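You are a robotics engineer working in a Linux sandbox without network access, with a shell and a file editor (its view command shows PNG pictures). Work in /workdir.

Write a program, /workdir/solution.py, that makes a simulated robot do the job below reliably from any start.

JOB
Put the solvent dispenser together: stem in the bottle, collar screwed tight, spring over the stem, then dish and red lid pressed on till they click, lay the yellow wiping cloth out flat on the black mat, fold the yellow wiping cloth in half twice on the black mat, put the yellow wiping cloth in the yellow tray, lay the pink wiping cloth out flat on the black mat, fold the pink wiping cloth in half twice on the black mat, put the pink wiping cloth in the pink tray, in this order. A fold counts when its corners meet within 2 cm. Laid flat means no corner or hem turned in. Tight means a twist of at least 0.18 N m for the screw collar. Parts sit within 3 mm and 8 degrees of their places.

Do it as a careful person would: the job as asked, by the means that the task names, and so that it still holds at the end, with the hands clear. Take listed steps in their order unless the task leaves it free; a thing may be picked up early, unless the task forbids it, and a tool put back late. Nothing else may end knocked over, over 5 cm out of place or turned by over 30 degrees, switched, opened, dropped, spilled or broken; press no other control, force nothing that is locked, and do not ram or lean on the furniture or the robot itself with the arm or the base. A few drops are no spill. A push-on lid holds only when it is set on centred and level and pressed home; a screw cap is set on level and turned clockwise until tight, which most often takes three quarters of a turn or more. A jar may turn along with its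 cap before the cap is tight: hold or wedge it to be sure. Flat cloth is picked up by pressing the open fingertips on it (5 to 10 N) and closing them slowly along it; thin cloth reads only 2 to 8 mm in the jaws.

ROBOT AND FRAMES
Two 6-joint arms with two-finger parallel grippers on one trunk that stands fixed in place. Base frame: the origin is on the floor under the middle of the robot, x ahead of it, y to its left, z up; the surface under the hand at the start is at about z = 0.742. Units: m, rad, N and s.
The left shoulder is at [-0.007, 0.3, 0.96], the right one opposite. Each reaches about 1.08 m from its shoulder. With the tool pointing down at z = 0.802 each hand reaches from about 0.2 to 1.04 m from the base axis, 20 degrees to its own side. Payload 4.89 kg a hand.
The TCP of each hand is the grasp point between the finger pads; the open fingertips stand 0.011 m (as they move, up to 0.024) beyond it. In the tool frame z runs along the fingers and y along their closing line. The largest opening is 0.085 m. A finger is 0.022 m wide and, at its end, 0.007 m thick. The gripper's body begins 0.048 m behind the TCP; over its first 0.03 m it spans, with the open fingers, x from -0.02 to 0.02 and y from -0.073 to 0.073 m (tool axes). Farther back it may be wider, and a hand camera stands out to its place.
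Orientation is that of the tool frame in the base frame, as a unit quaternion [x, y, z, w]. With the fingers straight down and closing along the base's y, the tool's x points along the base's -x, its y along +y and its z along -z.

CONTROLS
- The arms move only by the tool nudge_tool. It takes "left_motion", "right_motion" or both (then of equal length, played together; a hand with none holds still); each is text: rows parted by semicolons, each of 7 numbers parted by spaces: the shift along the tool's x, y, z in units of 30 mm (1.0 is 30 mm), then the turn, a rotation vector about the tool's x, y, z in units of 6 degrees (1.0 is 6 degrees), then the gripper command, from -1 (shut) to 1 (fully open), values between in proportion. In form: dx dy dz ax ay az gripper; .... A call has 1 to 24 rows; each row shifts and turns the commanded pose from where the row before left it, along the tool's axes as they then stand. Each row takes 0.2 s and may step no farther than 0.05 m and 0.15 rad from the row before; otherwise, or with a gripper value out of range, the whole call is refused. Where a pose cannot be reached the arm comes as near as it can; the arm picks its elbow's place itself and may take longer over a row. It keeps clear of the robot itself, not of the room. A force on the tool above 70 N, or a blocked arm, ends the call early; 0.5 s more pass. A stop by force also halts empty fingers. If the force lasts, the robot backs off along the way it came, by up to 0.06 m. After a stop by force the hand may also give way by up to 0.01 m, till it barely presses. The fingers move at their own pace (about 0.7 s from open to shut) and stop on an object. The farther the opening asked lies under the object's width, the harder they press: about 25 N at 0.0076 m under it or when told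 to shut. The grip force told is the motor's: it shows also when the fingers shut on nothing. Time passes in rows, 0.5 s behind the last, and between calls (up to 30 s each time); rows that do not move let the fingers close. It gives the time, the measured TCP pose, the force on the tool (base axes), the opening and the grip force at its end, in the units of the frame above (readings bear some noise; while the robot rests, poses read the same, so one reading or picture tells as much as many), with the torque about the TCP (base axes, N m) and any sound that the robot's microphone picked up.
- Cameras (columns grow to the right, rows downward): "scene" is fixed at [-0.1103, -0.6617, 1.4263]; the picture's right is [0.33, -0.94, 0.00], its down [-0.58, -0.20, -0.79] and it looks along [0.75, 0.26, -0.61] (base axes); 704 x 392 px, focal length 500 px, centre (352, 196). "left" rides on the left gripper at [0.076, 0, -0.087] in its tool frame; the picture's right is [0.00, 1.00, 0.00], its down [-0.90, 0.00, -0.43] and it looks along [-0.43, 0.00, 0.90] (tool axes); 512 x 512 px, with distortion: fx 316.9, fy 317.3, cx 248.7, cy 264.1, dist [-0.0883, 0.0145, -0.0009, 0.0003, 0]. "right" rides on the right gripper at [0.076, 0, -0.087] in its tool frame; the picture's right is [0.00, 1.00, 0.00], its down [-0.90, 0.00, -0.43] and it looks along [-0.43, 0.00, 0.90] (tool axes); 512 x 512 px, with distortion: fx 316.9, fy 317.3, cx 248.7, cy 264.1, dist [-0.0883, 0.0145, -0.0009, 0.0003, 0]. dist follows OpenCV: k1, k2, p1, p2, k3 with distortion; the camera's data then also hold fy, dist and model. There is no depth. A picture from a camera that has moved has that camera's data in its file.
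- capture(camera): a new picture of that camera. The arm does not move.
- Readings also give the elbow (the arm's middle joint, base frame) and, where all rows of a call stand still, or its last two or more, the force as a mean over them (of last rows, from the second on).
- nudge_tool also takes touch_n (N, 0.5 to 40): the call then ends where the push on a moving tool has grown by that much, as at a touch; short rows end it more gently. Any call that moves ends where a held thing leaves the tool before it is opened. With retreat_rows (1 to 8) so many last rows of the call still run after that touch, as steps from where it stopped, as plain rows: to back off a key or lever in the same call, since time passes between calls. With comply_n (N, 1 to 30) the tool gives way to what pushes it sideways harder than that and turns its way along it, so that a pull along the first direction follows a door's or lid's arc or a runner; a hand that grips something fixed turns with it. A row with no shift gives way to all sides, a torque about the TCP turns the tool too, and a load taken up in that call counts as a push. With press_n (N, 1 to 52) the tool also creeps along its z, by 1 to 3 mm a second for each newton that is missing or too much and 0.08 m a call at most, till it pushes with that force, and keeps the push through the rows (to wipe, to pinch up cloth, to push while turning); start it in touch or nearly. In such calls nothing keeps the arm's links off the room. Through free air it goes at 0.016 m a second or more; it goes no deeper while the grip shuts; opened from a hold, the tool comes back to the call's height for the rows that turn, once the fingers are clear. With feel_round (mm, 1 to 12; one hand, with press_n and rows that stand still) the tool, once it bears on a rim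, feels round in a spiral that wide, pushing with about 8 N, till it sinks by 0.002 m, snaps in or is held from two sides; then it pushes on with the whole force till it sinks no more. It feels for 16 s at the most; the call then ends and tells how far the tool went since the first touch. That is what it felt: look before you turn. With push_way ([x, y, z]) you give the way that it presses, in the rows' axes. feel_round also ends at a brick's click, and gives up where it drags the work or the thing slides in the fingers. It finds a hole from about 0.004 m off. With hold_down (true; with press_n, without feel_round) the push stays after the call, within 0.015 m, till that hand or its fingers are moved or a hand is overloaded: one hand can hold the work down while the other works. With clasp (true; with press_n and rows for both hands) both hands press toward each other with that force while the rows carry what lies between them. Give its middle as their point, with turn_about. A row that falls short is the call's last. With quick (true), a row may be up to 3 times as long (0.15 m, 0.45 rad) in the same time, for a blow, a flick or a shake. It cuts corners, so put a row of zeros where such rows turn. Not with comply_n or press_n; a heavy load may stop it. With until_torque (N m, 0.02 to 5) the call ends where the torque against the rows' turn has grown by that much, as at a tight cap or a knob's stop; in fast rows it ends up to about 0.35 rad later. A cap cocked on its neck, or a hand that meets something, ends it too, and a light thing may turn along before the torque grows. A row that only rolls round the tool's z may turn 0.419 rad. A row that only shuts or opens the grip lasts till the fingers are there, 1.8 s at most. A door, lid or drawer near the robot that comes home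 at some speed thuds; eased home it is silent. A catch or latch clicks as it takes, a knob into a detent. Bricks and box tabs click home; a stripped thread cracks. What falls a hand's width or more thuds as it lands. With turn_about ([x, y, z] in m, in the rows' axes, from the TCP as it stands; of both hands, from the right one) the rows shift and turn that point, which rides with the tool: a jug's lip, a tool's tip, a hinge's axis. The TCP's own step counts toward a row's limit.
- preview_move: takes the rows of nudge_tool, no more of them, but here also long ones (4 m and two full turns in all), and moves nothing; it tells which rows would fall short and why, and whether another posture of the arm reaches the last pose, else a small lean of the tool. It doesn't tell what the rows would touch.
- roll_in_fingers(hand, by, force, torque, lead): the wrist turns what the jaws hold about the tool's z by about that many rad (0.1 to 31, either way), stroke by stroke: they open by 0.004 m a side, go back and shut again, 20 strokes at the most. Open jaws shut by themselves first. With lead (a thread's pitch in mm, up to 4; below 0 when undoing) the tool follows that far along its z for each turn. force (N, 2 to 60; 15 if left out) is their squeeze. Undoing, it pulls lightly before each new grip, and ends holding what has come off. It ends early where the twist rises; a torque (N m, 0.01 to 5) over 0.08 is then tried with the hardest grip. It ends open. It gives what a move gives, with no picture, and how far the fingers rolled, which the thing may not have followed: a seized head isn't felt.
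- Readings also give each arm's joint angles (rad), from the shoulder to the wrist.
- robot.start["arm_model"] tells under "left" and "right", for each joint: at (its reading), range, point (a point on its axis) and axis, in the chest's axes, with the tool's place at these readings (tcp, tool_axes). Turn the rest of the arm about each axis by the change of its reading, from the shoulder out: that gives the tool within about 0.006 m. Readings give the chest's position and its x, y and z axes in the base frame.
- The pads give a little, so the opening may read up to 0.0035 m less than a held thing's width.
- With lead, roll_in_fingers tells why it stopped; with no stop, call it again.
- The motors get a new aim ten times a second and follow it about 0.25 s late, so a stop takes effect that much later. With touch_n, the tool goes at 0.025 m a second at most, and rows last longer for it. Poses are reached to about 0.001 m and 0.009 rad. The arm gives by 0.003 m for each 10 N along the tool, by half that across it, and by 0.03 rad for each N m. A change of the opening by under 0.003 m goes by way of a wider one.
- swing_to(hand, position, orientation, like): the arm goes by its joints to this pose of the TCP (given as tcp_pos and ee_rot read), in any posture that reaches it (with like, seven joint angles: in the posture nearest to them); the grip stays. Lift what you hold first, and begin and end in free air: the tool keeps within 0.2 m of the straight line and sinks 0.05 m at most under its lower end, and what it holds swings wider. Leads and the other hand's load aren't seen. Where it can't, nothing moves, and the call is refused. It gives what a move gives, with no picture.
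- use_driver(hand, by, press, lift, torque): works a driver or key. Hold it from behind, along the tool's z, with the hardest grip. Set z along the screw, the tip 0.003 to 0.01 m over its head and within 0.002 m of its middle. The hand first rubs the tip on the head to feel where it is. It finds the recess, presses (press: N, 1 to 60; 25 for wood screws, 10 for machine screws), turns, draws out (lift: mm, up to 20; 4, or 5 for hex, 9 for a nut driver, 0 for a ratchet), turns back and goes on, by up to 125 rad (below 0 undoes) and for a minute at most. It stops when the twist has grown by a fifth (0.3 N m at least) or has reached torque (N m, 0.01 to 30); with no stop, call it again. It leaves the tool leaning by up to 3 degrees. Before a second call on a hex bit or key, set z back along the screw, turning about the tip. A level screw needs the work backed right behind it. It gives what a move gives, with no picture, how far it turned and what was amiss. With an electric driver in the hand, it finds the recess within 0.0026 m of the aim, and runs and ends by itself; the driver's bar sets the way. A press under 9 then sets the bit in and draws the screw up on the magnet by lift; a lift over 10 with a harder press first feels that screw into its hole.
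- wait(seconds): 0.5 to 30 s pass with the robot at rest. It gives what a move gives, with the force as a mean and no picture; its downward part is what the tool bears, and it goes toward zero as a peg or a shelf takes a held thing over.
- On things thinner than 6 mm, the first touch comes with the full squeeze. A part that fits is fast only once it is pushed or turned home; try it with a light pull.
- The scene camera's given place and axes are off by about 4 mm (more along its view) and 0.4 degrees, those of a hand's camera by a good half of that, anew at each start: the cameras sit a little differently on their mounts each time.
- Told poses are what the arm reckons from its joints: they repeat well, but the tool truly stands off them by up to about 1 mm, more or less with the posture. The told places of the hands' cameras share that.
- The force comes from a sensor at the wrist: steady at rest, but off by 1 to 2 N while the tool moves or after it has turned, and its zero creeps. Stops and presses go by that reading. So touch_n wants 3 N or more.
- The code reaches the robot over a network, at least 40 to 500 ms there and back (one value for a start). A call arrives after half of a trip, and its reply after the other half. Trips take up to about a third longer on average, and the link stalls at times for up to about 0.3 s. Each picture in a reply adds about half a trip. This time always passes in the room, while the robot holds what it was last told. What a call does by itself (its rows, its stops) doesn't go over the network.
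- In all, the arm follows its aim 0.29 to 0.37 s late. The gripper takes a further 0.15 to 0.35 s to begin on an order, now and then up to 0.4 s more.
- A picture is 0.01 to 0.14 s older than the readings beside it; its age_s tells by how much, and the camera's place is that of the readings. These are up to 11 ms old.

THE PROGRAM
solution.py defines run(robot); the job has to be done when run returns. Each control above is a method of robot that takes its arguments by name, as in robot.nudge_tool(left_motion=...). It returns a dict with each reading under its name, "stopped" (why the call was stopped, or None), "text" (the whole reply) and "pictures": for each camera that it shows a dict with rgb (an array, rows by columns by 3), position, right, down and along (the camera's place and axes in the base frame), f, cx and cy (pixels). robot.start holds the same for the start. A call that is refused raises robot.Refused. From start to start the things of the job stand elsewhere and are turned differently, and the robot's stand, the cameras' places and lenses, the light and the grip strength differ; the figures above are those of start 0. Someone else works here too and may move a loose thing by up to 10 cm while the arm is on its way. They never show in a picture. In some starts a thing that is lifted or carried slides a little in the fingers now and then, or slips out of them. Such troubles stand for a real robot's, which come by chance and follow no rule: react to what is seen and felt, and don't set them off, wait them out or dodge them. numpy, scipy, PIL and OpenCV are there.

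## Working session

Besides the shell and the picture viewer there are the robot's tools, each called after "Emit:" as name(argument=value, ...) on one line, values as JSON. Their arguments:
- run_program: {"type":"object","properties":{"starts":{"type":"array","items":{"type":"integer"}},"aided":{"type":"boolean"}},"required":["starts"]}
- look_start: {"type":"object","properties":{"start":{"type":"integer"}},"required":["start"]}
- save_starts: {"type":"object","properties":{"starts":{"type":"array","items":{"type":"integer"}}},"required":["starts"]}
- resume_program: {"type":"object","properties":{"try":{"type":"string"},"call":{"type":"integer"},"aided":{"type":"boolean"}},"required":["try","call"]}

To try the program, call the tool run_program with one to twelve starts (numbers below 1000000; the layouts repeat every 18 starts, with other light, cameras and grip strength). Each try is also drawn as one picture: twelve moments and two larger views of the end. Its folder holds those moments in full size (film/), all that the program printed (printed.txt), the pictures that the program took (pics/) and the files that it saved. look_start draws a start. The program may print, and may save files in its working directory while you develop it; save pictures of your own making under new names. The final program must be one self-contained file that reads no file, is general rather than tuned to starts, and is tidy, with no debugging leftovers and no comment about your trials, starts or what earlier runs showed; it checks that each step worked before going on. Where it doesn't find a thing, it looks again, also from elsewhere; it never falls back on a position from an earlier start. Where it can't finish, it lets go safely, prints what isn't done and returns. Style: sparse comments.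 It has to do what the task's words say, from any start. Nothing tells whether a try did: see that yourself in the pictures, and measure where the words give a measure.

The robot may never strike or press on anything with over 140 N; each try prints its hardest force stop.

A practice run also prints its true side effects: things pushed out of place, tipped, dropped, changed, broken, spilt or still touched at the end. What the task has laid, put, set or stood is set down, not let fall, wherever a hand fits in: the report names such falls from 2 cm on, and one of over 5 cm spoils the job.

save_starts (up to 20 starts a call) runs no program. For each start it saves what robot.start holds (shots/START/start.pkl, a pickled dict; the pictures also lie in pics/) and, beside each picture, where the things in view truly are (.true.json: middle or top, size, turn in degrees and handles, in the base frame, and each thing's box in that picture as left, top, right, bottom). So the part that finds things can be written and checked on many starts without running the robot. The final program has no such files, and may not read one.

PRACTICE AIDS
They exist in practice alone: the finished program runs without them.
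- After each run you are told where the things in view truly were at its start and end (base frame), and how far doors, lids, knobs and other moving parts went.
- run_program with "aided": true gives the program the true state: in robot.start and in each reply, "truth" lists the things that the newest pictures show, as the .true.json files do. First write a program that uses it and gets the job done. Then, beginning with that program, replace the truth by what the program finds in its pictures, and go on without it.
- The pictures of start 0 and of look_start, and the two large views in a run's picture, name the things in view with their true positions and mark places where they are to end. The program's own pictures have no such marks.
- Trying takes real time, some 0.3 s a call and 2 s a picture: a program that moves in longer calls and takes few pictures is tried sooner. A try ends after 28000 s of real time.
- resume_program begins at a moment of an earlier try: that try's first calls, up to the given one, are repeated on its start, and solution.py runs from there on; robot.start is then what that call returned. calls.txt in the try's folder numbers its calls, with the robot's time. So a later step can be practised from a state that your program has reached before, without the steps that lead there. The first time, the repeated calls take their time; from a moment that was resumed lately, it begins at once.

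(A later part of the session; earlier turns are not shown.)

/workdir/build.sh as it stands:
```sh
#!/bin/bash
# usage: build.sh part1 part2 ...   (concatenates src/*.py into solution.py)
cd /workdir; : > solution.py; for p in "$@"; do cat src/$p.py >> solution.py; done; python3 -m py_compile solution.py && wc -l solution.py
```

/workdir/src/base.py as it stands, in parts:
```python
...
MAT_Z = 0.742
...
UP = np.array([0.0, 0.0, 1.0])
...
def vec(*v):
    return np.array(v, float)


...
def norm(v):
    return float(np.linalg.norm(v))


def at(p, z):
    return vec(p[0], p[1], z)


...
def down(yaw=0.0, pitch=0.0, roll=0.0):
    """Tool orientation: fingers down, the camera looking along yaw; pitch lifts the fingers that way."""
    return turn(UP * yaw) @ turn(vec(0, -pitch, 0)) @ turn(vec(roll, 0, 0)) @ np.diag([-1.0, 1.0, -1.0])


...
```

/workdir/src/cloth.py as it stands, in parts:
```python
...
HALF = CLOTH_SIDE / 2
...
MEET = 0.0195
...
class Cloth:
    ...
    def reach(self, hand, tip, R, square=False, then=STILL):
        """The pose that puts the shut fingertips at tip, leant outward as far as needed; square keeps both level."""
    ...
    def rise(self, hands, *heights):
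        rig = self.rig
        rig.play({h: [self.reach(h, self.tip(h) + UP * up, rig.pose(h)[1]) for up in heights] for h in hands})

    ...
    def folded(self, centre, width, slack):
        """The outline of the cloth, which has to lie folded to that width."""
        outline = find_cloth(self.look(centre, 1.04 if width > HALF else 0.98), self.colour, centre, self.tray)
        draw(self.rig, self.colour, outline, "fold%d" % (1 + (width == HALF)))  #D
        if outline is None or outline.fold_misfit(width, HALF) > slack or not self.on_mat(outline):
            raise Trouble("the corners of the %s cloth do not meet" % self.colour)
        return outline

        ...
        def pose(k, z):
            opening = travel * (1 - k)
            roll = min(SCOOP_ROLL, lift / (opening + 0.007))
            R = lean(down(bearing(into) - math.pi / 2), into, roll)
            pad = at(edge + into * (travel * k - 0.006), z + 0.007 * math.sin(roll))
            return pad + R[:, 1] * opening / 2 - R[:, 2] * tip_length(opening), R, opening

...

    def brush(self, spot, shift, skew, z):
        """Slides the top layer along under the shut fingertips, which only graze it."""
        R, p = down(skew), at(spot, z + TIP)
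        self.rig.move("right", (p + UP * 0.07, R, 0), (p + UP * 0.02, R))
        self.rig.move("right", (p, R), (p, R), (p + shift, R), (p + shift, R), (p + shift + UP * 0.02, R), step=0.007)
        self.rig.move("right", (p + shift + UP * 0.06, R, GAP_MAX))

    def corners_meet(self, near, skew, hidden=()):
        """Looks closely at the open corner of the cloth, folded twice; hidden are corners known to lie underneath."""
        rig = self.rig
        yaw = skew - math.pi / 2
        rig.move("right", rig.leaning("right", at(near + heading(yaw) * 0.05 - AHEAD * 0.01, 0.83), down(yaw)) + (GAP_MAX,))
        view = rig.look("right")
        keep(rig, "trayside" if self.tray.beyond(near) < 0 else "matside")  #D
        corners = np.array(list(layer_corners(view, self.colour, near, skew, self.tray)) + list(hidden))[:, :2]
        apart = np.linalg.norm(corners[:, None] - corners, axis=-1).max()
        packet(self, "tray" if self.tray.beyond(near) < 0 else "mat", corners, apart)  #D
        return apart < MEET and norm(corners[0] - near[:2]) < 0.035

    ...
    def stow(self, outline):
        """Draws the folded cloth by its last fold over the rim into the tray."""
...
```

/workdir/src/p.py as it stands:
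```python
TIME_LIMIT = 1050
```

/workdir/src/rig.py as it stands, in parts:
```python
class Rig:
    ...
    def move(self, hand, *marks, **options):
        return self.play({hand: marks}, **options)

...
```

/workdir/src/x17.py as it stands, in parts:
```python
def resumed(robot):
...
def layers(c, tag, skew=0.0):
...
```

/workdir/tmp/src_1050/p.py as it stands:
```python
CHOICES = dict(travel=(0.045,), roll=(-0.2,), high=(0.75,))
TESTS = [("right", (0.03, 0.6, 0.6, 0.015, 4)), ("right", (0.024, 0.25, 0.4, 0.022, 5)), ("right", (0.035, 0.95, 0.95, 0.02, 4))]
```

View /workdir/tmp/a.png

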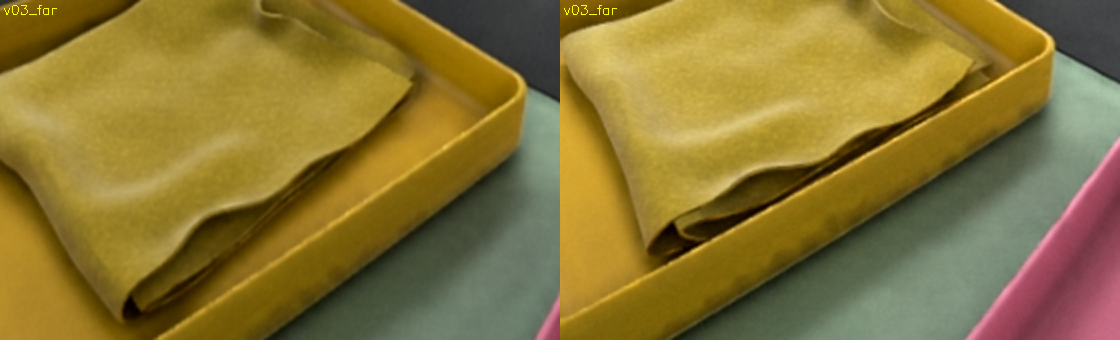

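```bash
cd /workdir
python3 - <<'EOF'
s=open('/workdir/src/cloth.py').read()
a=s.index('    def brush(');b=s.index('    def corners_meet(self')
s=s[:a]+'''    def brush(self, spot, shift):
        """Slides the top layer along under the shut fingertips."""
        rig = self.rig
        p, R = self.reach("right", at(spot, MAT_Z), down())
        rig.move("right", (p + UP * 0.07, R, 0), (p + UP * 0.02, R))
        rig.move("right", (p, R), step=0.007, touch_n=3)
        p = rig.pose("right")[0]
        rig.move("right", (p, R), (p + shift, R), (p + shift, R), step=0.005, press_n=2)
        self.rise(["right"], 0.02, 0.07)

'''+s[b:]
open('/workdir/src/cloth.py','w').write(s)
EOF
cat > src/p2.py <<'EOF'


ORDER = [3, 2, 1, 0]


def run(robot):
    rig, c = resumed(robot)
    C = layers(c, "bed")
    for k in range(2):
        d = at(C[0] + vec(-0.008, 0.013, 0) - C[3], 0)
        if norm(d) > 0.004:
            c.brush(C[3] - vec(0.04, 0.045, 0), d)
            print("d", np.round(d * 1000))
            C = layers(c, "brushed")
    o = c.folded(c.mat + vec(-0.05, 0.08, 0), HALF, 0.03)
    c.locate_tray = c.corners_meet = lambda *a: True
    c.stow(o)
    C = layers(c, "tray", c.tray.skew)
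EOF
./build.sh base see csee rig dbg cdbg disp cloth x17 p2
```

```text
1987 solution.py
```

Emit:
resume_program(try="036_start1046", call=225, aided=true)

```text
start 1046: the program ran to its end; ended at 419 s after 18 calls; force stops 0; side effects: none; picture: runs/048_start1046/film.png
truly, at the start (base frame, m): pump stem middle [0.82, -0.18, 0.751], turned -104.0 degrees; bronze spring middle [0.658, -0.367, 0.75], turned 87.0 degrees; screw collar middle [0.647, -0.287, 0.751], turned -83.0 degrees; steel dish middle [0.778, -0.498, 0.749], turned 168.0 degrees; red dust lid middle [0.89, -0.427, 0.748], turned -4.0 degrees; yellow wiping cloth middle [0.486, -0.091, 0.756], its own corners [[0.442, -0.006, 0.741], [0.424, -0.119, 0.741], [0.435, -0.161, 0.756], [0.616, -0.046, 0.741]], 34% lying open; black mat top [0.55, -0.385, 0.742], turned -90.0 degrees; yellow tray top [0.481, -0.678, 0.744], turned -96.0 degrees; pink wiping cloth middle [0.736, -0.08, 0.76], its own corners [[0.754, -0.104, 0.742], [0.727, -0.187, 0.764], [0.694, -0.107, 0.791], [0.793, 0.014, 0.741]], 27% lying open; pink tray top [0.729, -0.672, 0.744], turned -83.0 degrees; yellow tray middle [0.481, -0.678, 0.755], turned -96.0 degrees; brass thumb nut middle [0.557, 0.117, 0.748], turned -90.0 degrees; pink tray middle [0.729, -0.672, 0.755], turned -83.0 degrees; brass thumb nut middle [0.495, 0.117, 0.748], turned -90.0 degrees; mist hood middle [0.557, 0.178, 0.765], turned -90.0 degrees; blue battery cell middle [0.7, 0.114, 0.753], turned -90.0 degrees
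truly, at the end (base frame, m): bronze spring middle [0.791, -0.384, 0.846], turned 86.0 degrees; screw collar middle [0.791, -0.384, 0.829], turned 120.0 degrees; red dust lid middle [0.791, -0.384, 0.871], turned -19.0 degrees; yellow wiping cloth middle [0.477, -0.681, 0.749], its own corners [[0.544, -0.628, 0.758], [0.535, -0.61, 0.748], [0.543, -0.616, 0.747], [0.543, -0.617, 0.745]], 27% lying open; black mat top [0.55, -0.385, 0.742], turned -90.0 degrees; yellow tray top [0.481, -0.678, 0.744], turned -96.0 degrees; pink wiping cloth middle [0.736, -0.08, 0.76], its own corners [[0.754, -0.104, 0.742], [0.727, -0.187, 0.764], [0.694, -0.107, 0.791], [0.793, 0.014, 0.741]], 27% lying open; pink tray top [0.729, -0.672, 0.744], turned -83.0 degrees; yellow tray middle [0.481, -0.678, 0.755], turned -96.0 degrees; mist hood middle [0.495, 0.178, 0.765], turned -90.0 degrees; mist hood middle [0.495, 0.24, 0.765], turned -90.0 degrees; mist hood middle [0.557, 0.178, 0.765], turned -90.0 degrees; brass thumb nut middle [0.495, 0.117, 0.748], turned -90.0 degrees; mist hood middle [0.557, 0.24, 0.765], turned -90.0 degrees; brass thumb nut middle [0.557, 0.117, 0.748], turned -90.0 degrees; red link plug middle [0.62, 0.18, 0.752], turned -90.0 degrees
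bed [[1, -1, 1], [-7, 10, 0], [-7, 3, 16]] L1 [0.571, -0.233, 0.743] top 0.775 gap 0.0852 389.3
d [-1. 10.  0.]
brushed [[1, -1, 1], [-7, 11, 0], [-6, 10, 16]] L1 [0.571, -0.233, 0.743] top 0.764 gap 0.0 398.2
tray [[0, 1, 2], [-9, 6, 3], [2, -11, 13]] L1 [0.543, -0.617, 0.745] top 0.77 gap 0.03 418.9
```

```bash
cd /workdir
sed -n 215,440p src/disp.py
```

```text
        spots = [self.mat + vec(dx, dy, 0) for dx in (-0.08, -0.02) for dy in (0, -0.07, 0.07)]
        spot = max(spots, key=lambda s: min(0.1, clearance(s[None], others)))
        yaw = angles(R)[0]
        spins = [wrap(way - self.tip_way) for way in np.radians(np.arange(100, 261, 10))]
        spin = min(spins, key=lambda a: abs(yaw + a) + 0.3 * abs(a))
        Z = turn(UP * spin)
        goal = at(spot + Z @ (p - centre), p[2] + MAT_Z - self.floor(centre))
        if self.lift(p, R) or self.go((at(goal, HOVER_Z), Z @ R), (goal + UP * 0.012, Z @ R)):
            return self.lost("stem")
        self.go((goal - UP * 0.001, Z @ R), step=0.005, touch_n=4)
        self.rig.grip("right", 0.04)
        self.places["stem"], self.tip_way = spot, wrap(self.tip_way + spin)

    def aim(self, R):
        """Measures where the bottle stands now, by what is on top of it."""
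        for attempt in range(5):
            z = max(0.935, self.top + 0.07) + 0.04 * (attempt % 2)
            if self.travel(at(self.neck + vec(0.035, 0, 0), z), R):
                continue
            view = self.rig.look("right")
            keep(self.rig, "aim")  #D
            p, fit = edge_fit(view, self.neck, top_edges(view, self.fitted), 0.008)
            log("aim", self.fitted[-1:], p, fit)  #D
            if fit > 0.45 and norm(p - self.neck) < 0.007:
                self.neck = p
                return view
            self.neck = p if fit > 0.45 else at(find_white(view, self.neck, 0.13)[0], NECK_Z)
        raise Trouble("the bottle was not found again")

    def done(self, name, top):
        self.fitted.append(name)
        self.loose.remove(name)
        self.places.pop(name, None)
        self.top = top

    def lost(self, name):
        log("LOST", name)  #D
        self.places.pop(name, None)
        self.rig.grip("right", GAP_MAX)

    def put_stem(self):
        rig = self.rig
        for _ in range(7):
            p, R = self.pick("stem")
            if abs(angles(R)[1] + math.pi / 2 - STEM_PITCH - STEM_SLOPE) > 0.015:
                self.relay_stem(p, R)
                continue
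            rig.look("right")  #D
            keep(rig, "gripstem")  #D
            inhand(rig, "stem")  #D
            if not self.lift(p, R) and self.insert_stem():
                return self.done("stem", SHAFT_Z)
            self.lost("stem")
        raise Trouble("the stem could not be put in the bottle")

    def insert_stem(self):
        rig = self.rig
        for slant in (0, 0.12, 0, -0.12, 0.22):
            upright = down(0.0, STEM_PITCH + slant)
            self.aim(down(0.0))
            seat = self.neck + UP * (-0.026 - STEM_GRIP) - upright[:, 2] * (tip_length(0.012) - 0.007)
            self.go((seat + UP * 0.115, down(0.0, 0.4)), (seat + UP * 0.105, upright))
            if not self.holds():
                return False
            rig.look("right")  #D
            keep(rig, "overstem")  #D
            inhand(rig, "stem")  #D
            touched = self.go((seat - UP * 0.003, upright), step=0.008, touch_n=5)
            tell(rig, "stem in")  #D
            log("seat", seat)  #D
            if touched and rig.pose("right")[0][2] < seat[2] + 0.025:
                rig.grip("right", 0.045)
                self.go((seat + UP * 0.02 - upright[:, 2] * 0.03, upright), (seat + UP * 0.08 - upright[:, 2] * 0.04, upright))
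                return True
            self.go((seat + UP * 0.11, upright))
        raise Trouble("the stem does not go into the bottle")

    def bring(self, name, meets, rests):
        """Takes a round part and lowers it over the bottle, from where its foot meets it to where it rests."""
        rig = self.rig
        for _ in range(4):
            p, R = self.pick(name)
            centre = self.places.pop(name)
            rig.look("right")  #D
            keep(rig, "grip" + name)  #D
            inhand(rig, name)  #D
            offset = turn(UP * -angles(R)[0]) @ (p - at(centre, self.floor(centre))) * vec(1, 0, 1)
            if self.lift(p, R):
                self.lost(name)
                continue
            R = down(0.0, angles(R)[1])
            for _ in range(3):
                if self.holds():
                    self.aim(R)
                    inhand(rig, name)  #D
                if not self.holds():
                    break
                if self.lower(R, offset, meets, rests):
                    return
            else:
                raise Trouble("the %s does not go on" % name)
            self.lost(name)
        raise Trouble("the %s slips out of the fingers" % name)

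    def lower(self, R, offset, meets, rests):
        rig = self.rig
        snaps = rig.snaps

        def height():
            return rig.pose("right")[0][2] - offset[2] - rests

        self.go((at(self.neck, 0.895) + offset, R), (at(self.neck, meets + 0.005) + offset, R), step=0.025)
        for force, options in ((8, {}), (8, {}), (10, {"feel_round": 3})):
            if not self.holds():
                return False
            touched = self.go((at(self.neck, rests - 0.011) + offset, R), step=0.004, touch_n=5)
            tell(rig, "sink %.4f" % height())  #D
            if not touched and rig.snaps == snaps:
                break
            if height() > 0.002:
                rig.press("right", force, **options)
                tell(rig, "feel %.4f" % height())  #D
            home = height() < 0.003 or rig.snaps > snaps
            rig.ease("right")
            if home:
                return self.holds()
        self.go((at(rig.pose("right")[0], 0.9 + offset[2]), R))
        return False

    def wind(self, opening, force):
        """Turns the collar through one sweep of the wrist, gripped or under the fingertips; returns its twist, or None if the grip slid."""
        rig = self.rig
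        rig.grip("right", 0.054)
        axis = at(self.neck, 0.872 if opening else 0.85)
        yaw, idle = angles(rig.pose("right")[1])[0], rig.twist("right")
        start = 2.7 if yaw < 1 else -1.0
        self.go((axis + UP * 0.006, down(yaw)), (axis + UP * 0.006, down(start)))
        self.go((axis, down(start)))
        drag = (rig.twist("right") - idle) / (start - yaw)
        if abs(rig.grip("right", opening) - (opening or 2 * PARTS["collar"][0])) > 0.004:
            raise Trouble("the collar is not on the bottle")
        if opening and not self.go((at(axis, 0.857), down(start)), step=0.003, touch_n=5):
            raise Trouble("the collar is not on the bottle")
        idle = rig.twist("right")
        # The push holds the bottle on the table, so that it does not turn along.
        rig.press("right", force)
        tell(rig, "press")  #D
        yaw, twist, stroke = start, 0.0, 1.35 if force < 16 else 0.5
        while twist is not None and twist < TIGHT and yaw - stroke > -2.75:
            rig.roll("right", stroke, force)
            p, R = rig.pose("right")
            yaw = angles(R)[0]
            twist = rig.twist("right") - idle - drag * (yaw - start)
            tell(rig, "turn %.2f" % twist)  #D
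            if p[2] < 0.841:
                twist = None
            elif twist > 0.1:
                force, stroke = min(max(force + 4, 16), 40), 0.5
        self.neck = at(rig.pose("right")[0], NECK_Z)
        rig.ease("right")
        return twist

    def tighten(self):
        opening, force = 0, 8
        for _ in range(8):
            twist = self.wind(opening, force)
            if twist is None:
                opening, force = 0.024, 22
            elif twist >= TIGHT:
                return
            elif twist > 0.13:
                force = max(force, 16)
        raise Trouble("the collar could not be screwed tight")

    def push_home(self, name, rests, snaps):
        """Presses on the top with the shut fingertips till it has clicked or stands at its height."""
        rig = self.rig
        z = rests + tip_length(0)
        for _ in range(2):
            self.aim(down())
            if rig.snaps > snaps:
                return
            self.go((at(self.neck, z + 0.03), down(), 0), (at(self.neck, z + 0.015), down()), step=0.01)
            if self.go((at(self.neck, z - 0.003), down()), step=0.005, touch_n=4):
                tell(rig, "touch")  #D
                for force in (15, 28, 40):
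                    if rig.snaps == snaps:
                        rig.press("right", force, rows=5)
                        tell(rig, "push %.4f" % (rig.pose("right")[0][2] - z))  #D
            rig.ease("right")
            self.go((at(self.neck, z + 0.04), down()))
            rig.grip("right", GAP_MAX)
        if rig.snaps == snaps:
            raise Trouble("the %s did not click" % name)

    def assemble(self):
        rig = self.rig
        self.survey(self.loose)
        self.calibrate()
        self.put_stem()
        self.bring("collar", 0.847, 0.8255)
        self.tighten()
        rig.grip("right", 0.06)
        self.done("collar", SHAFT_Z)
        things(rig, "bottle", "collar")  #D
        self.bring("spring", 0.863, 0.838)
        rig.grip("right", 0.04)
        self.done("spring", SHAFT_Z)
        for name, meets, rests, top in (("dish", 0.863, 0.8575, 0.8763), ("lid", 0.876, 0.866, 0.88)):
            snaps = rig.snaps
            self.bring(name, meets, rests)
            rig.grip("right", 2 * PARTS[name][0] + 0.018)
            self.done(name, top)
            self.push_home(name, top, snaps)
            things(rig, "bottle", name)  #D


def find_the_mat(rig):
    for x, y, z in ((0.52, -0.41, 1.17), (0.6, -0.3, 1.2), (0.6, -0.5, 1.2)):
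        rig.play({"left": [(vec(0.36, 0.25, 1.05), down())], "right": [(vec(x, y, z), down(0, -0.2), GAP_MAX)]})
        mat = find_mat(rig.look("right"))
        if mat is not None:
            return mat
    raise Trouble("the black mat was not found")
```

```bash
cd /workdir && ls src && wc -l src/*.py && cat build.sh
```

```text
base.py
c0.py
cdbg.py
cloth.py
cloth_032.txt
cloth_034.txt
cloth_036.txt
csee.py
dbg.py
disp.py
main.py
p.py
p2.py
rig.py
see.py
x1.py
x10.py
x11.py
x12.py
x13.py
x14.py
x15.py
x16.py
x17.py
x2.py
x3.py
x4.py
x5.py
x6.py
x7.py
x8.py
x9.py
   189 src/base.py
    88 src/c0.py
    58 src/cdbg.py
   547 src/cloth.py
   209 src/csee.py
    86 src/dbg.py
   438 src/disp.py
    30 src/main.py
     1 src/p.py
    18 src/p2.py
   138 src/rig.py
   237 src/see.py
    53 src/x1.py
    37 src/x10.py
   115 src/x11.py
    23 src/x12.py
    13 src/x13.py
    83 src/x14.py
    36 src/x15.py
    76 src/x16.py
    67 src/x17.py
   122 src/x2.py
   109 src/x3.py
     9 src/x4.py
    15 src/x5.py
    69 src/x6.py
   116 src/x7.py
    49 src/x8.py
    98 src/x9.py
  3129 total
#!/bin/bash
# usage: build.sh part1 part2 ...   (concatenates src/*.py into solution.py)
cd /workdir; : > solution.py; for p in "$@"; do cat src/$p.py >> solution.py; done; python3 -m py_compile solution.py && wc -l solution.py
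```

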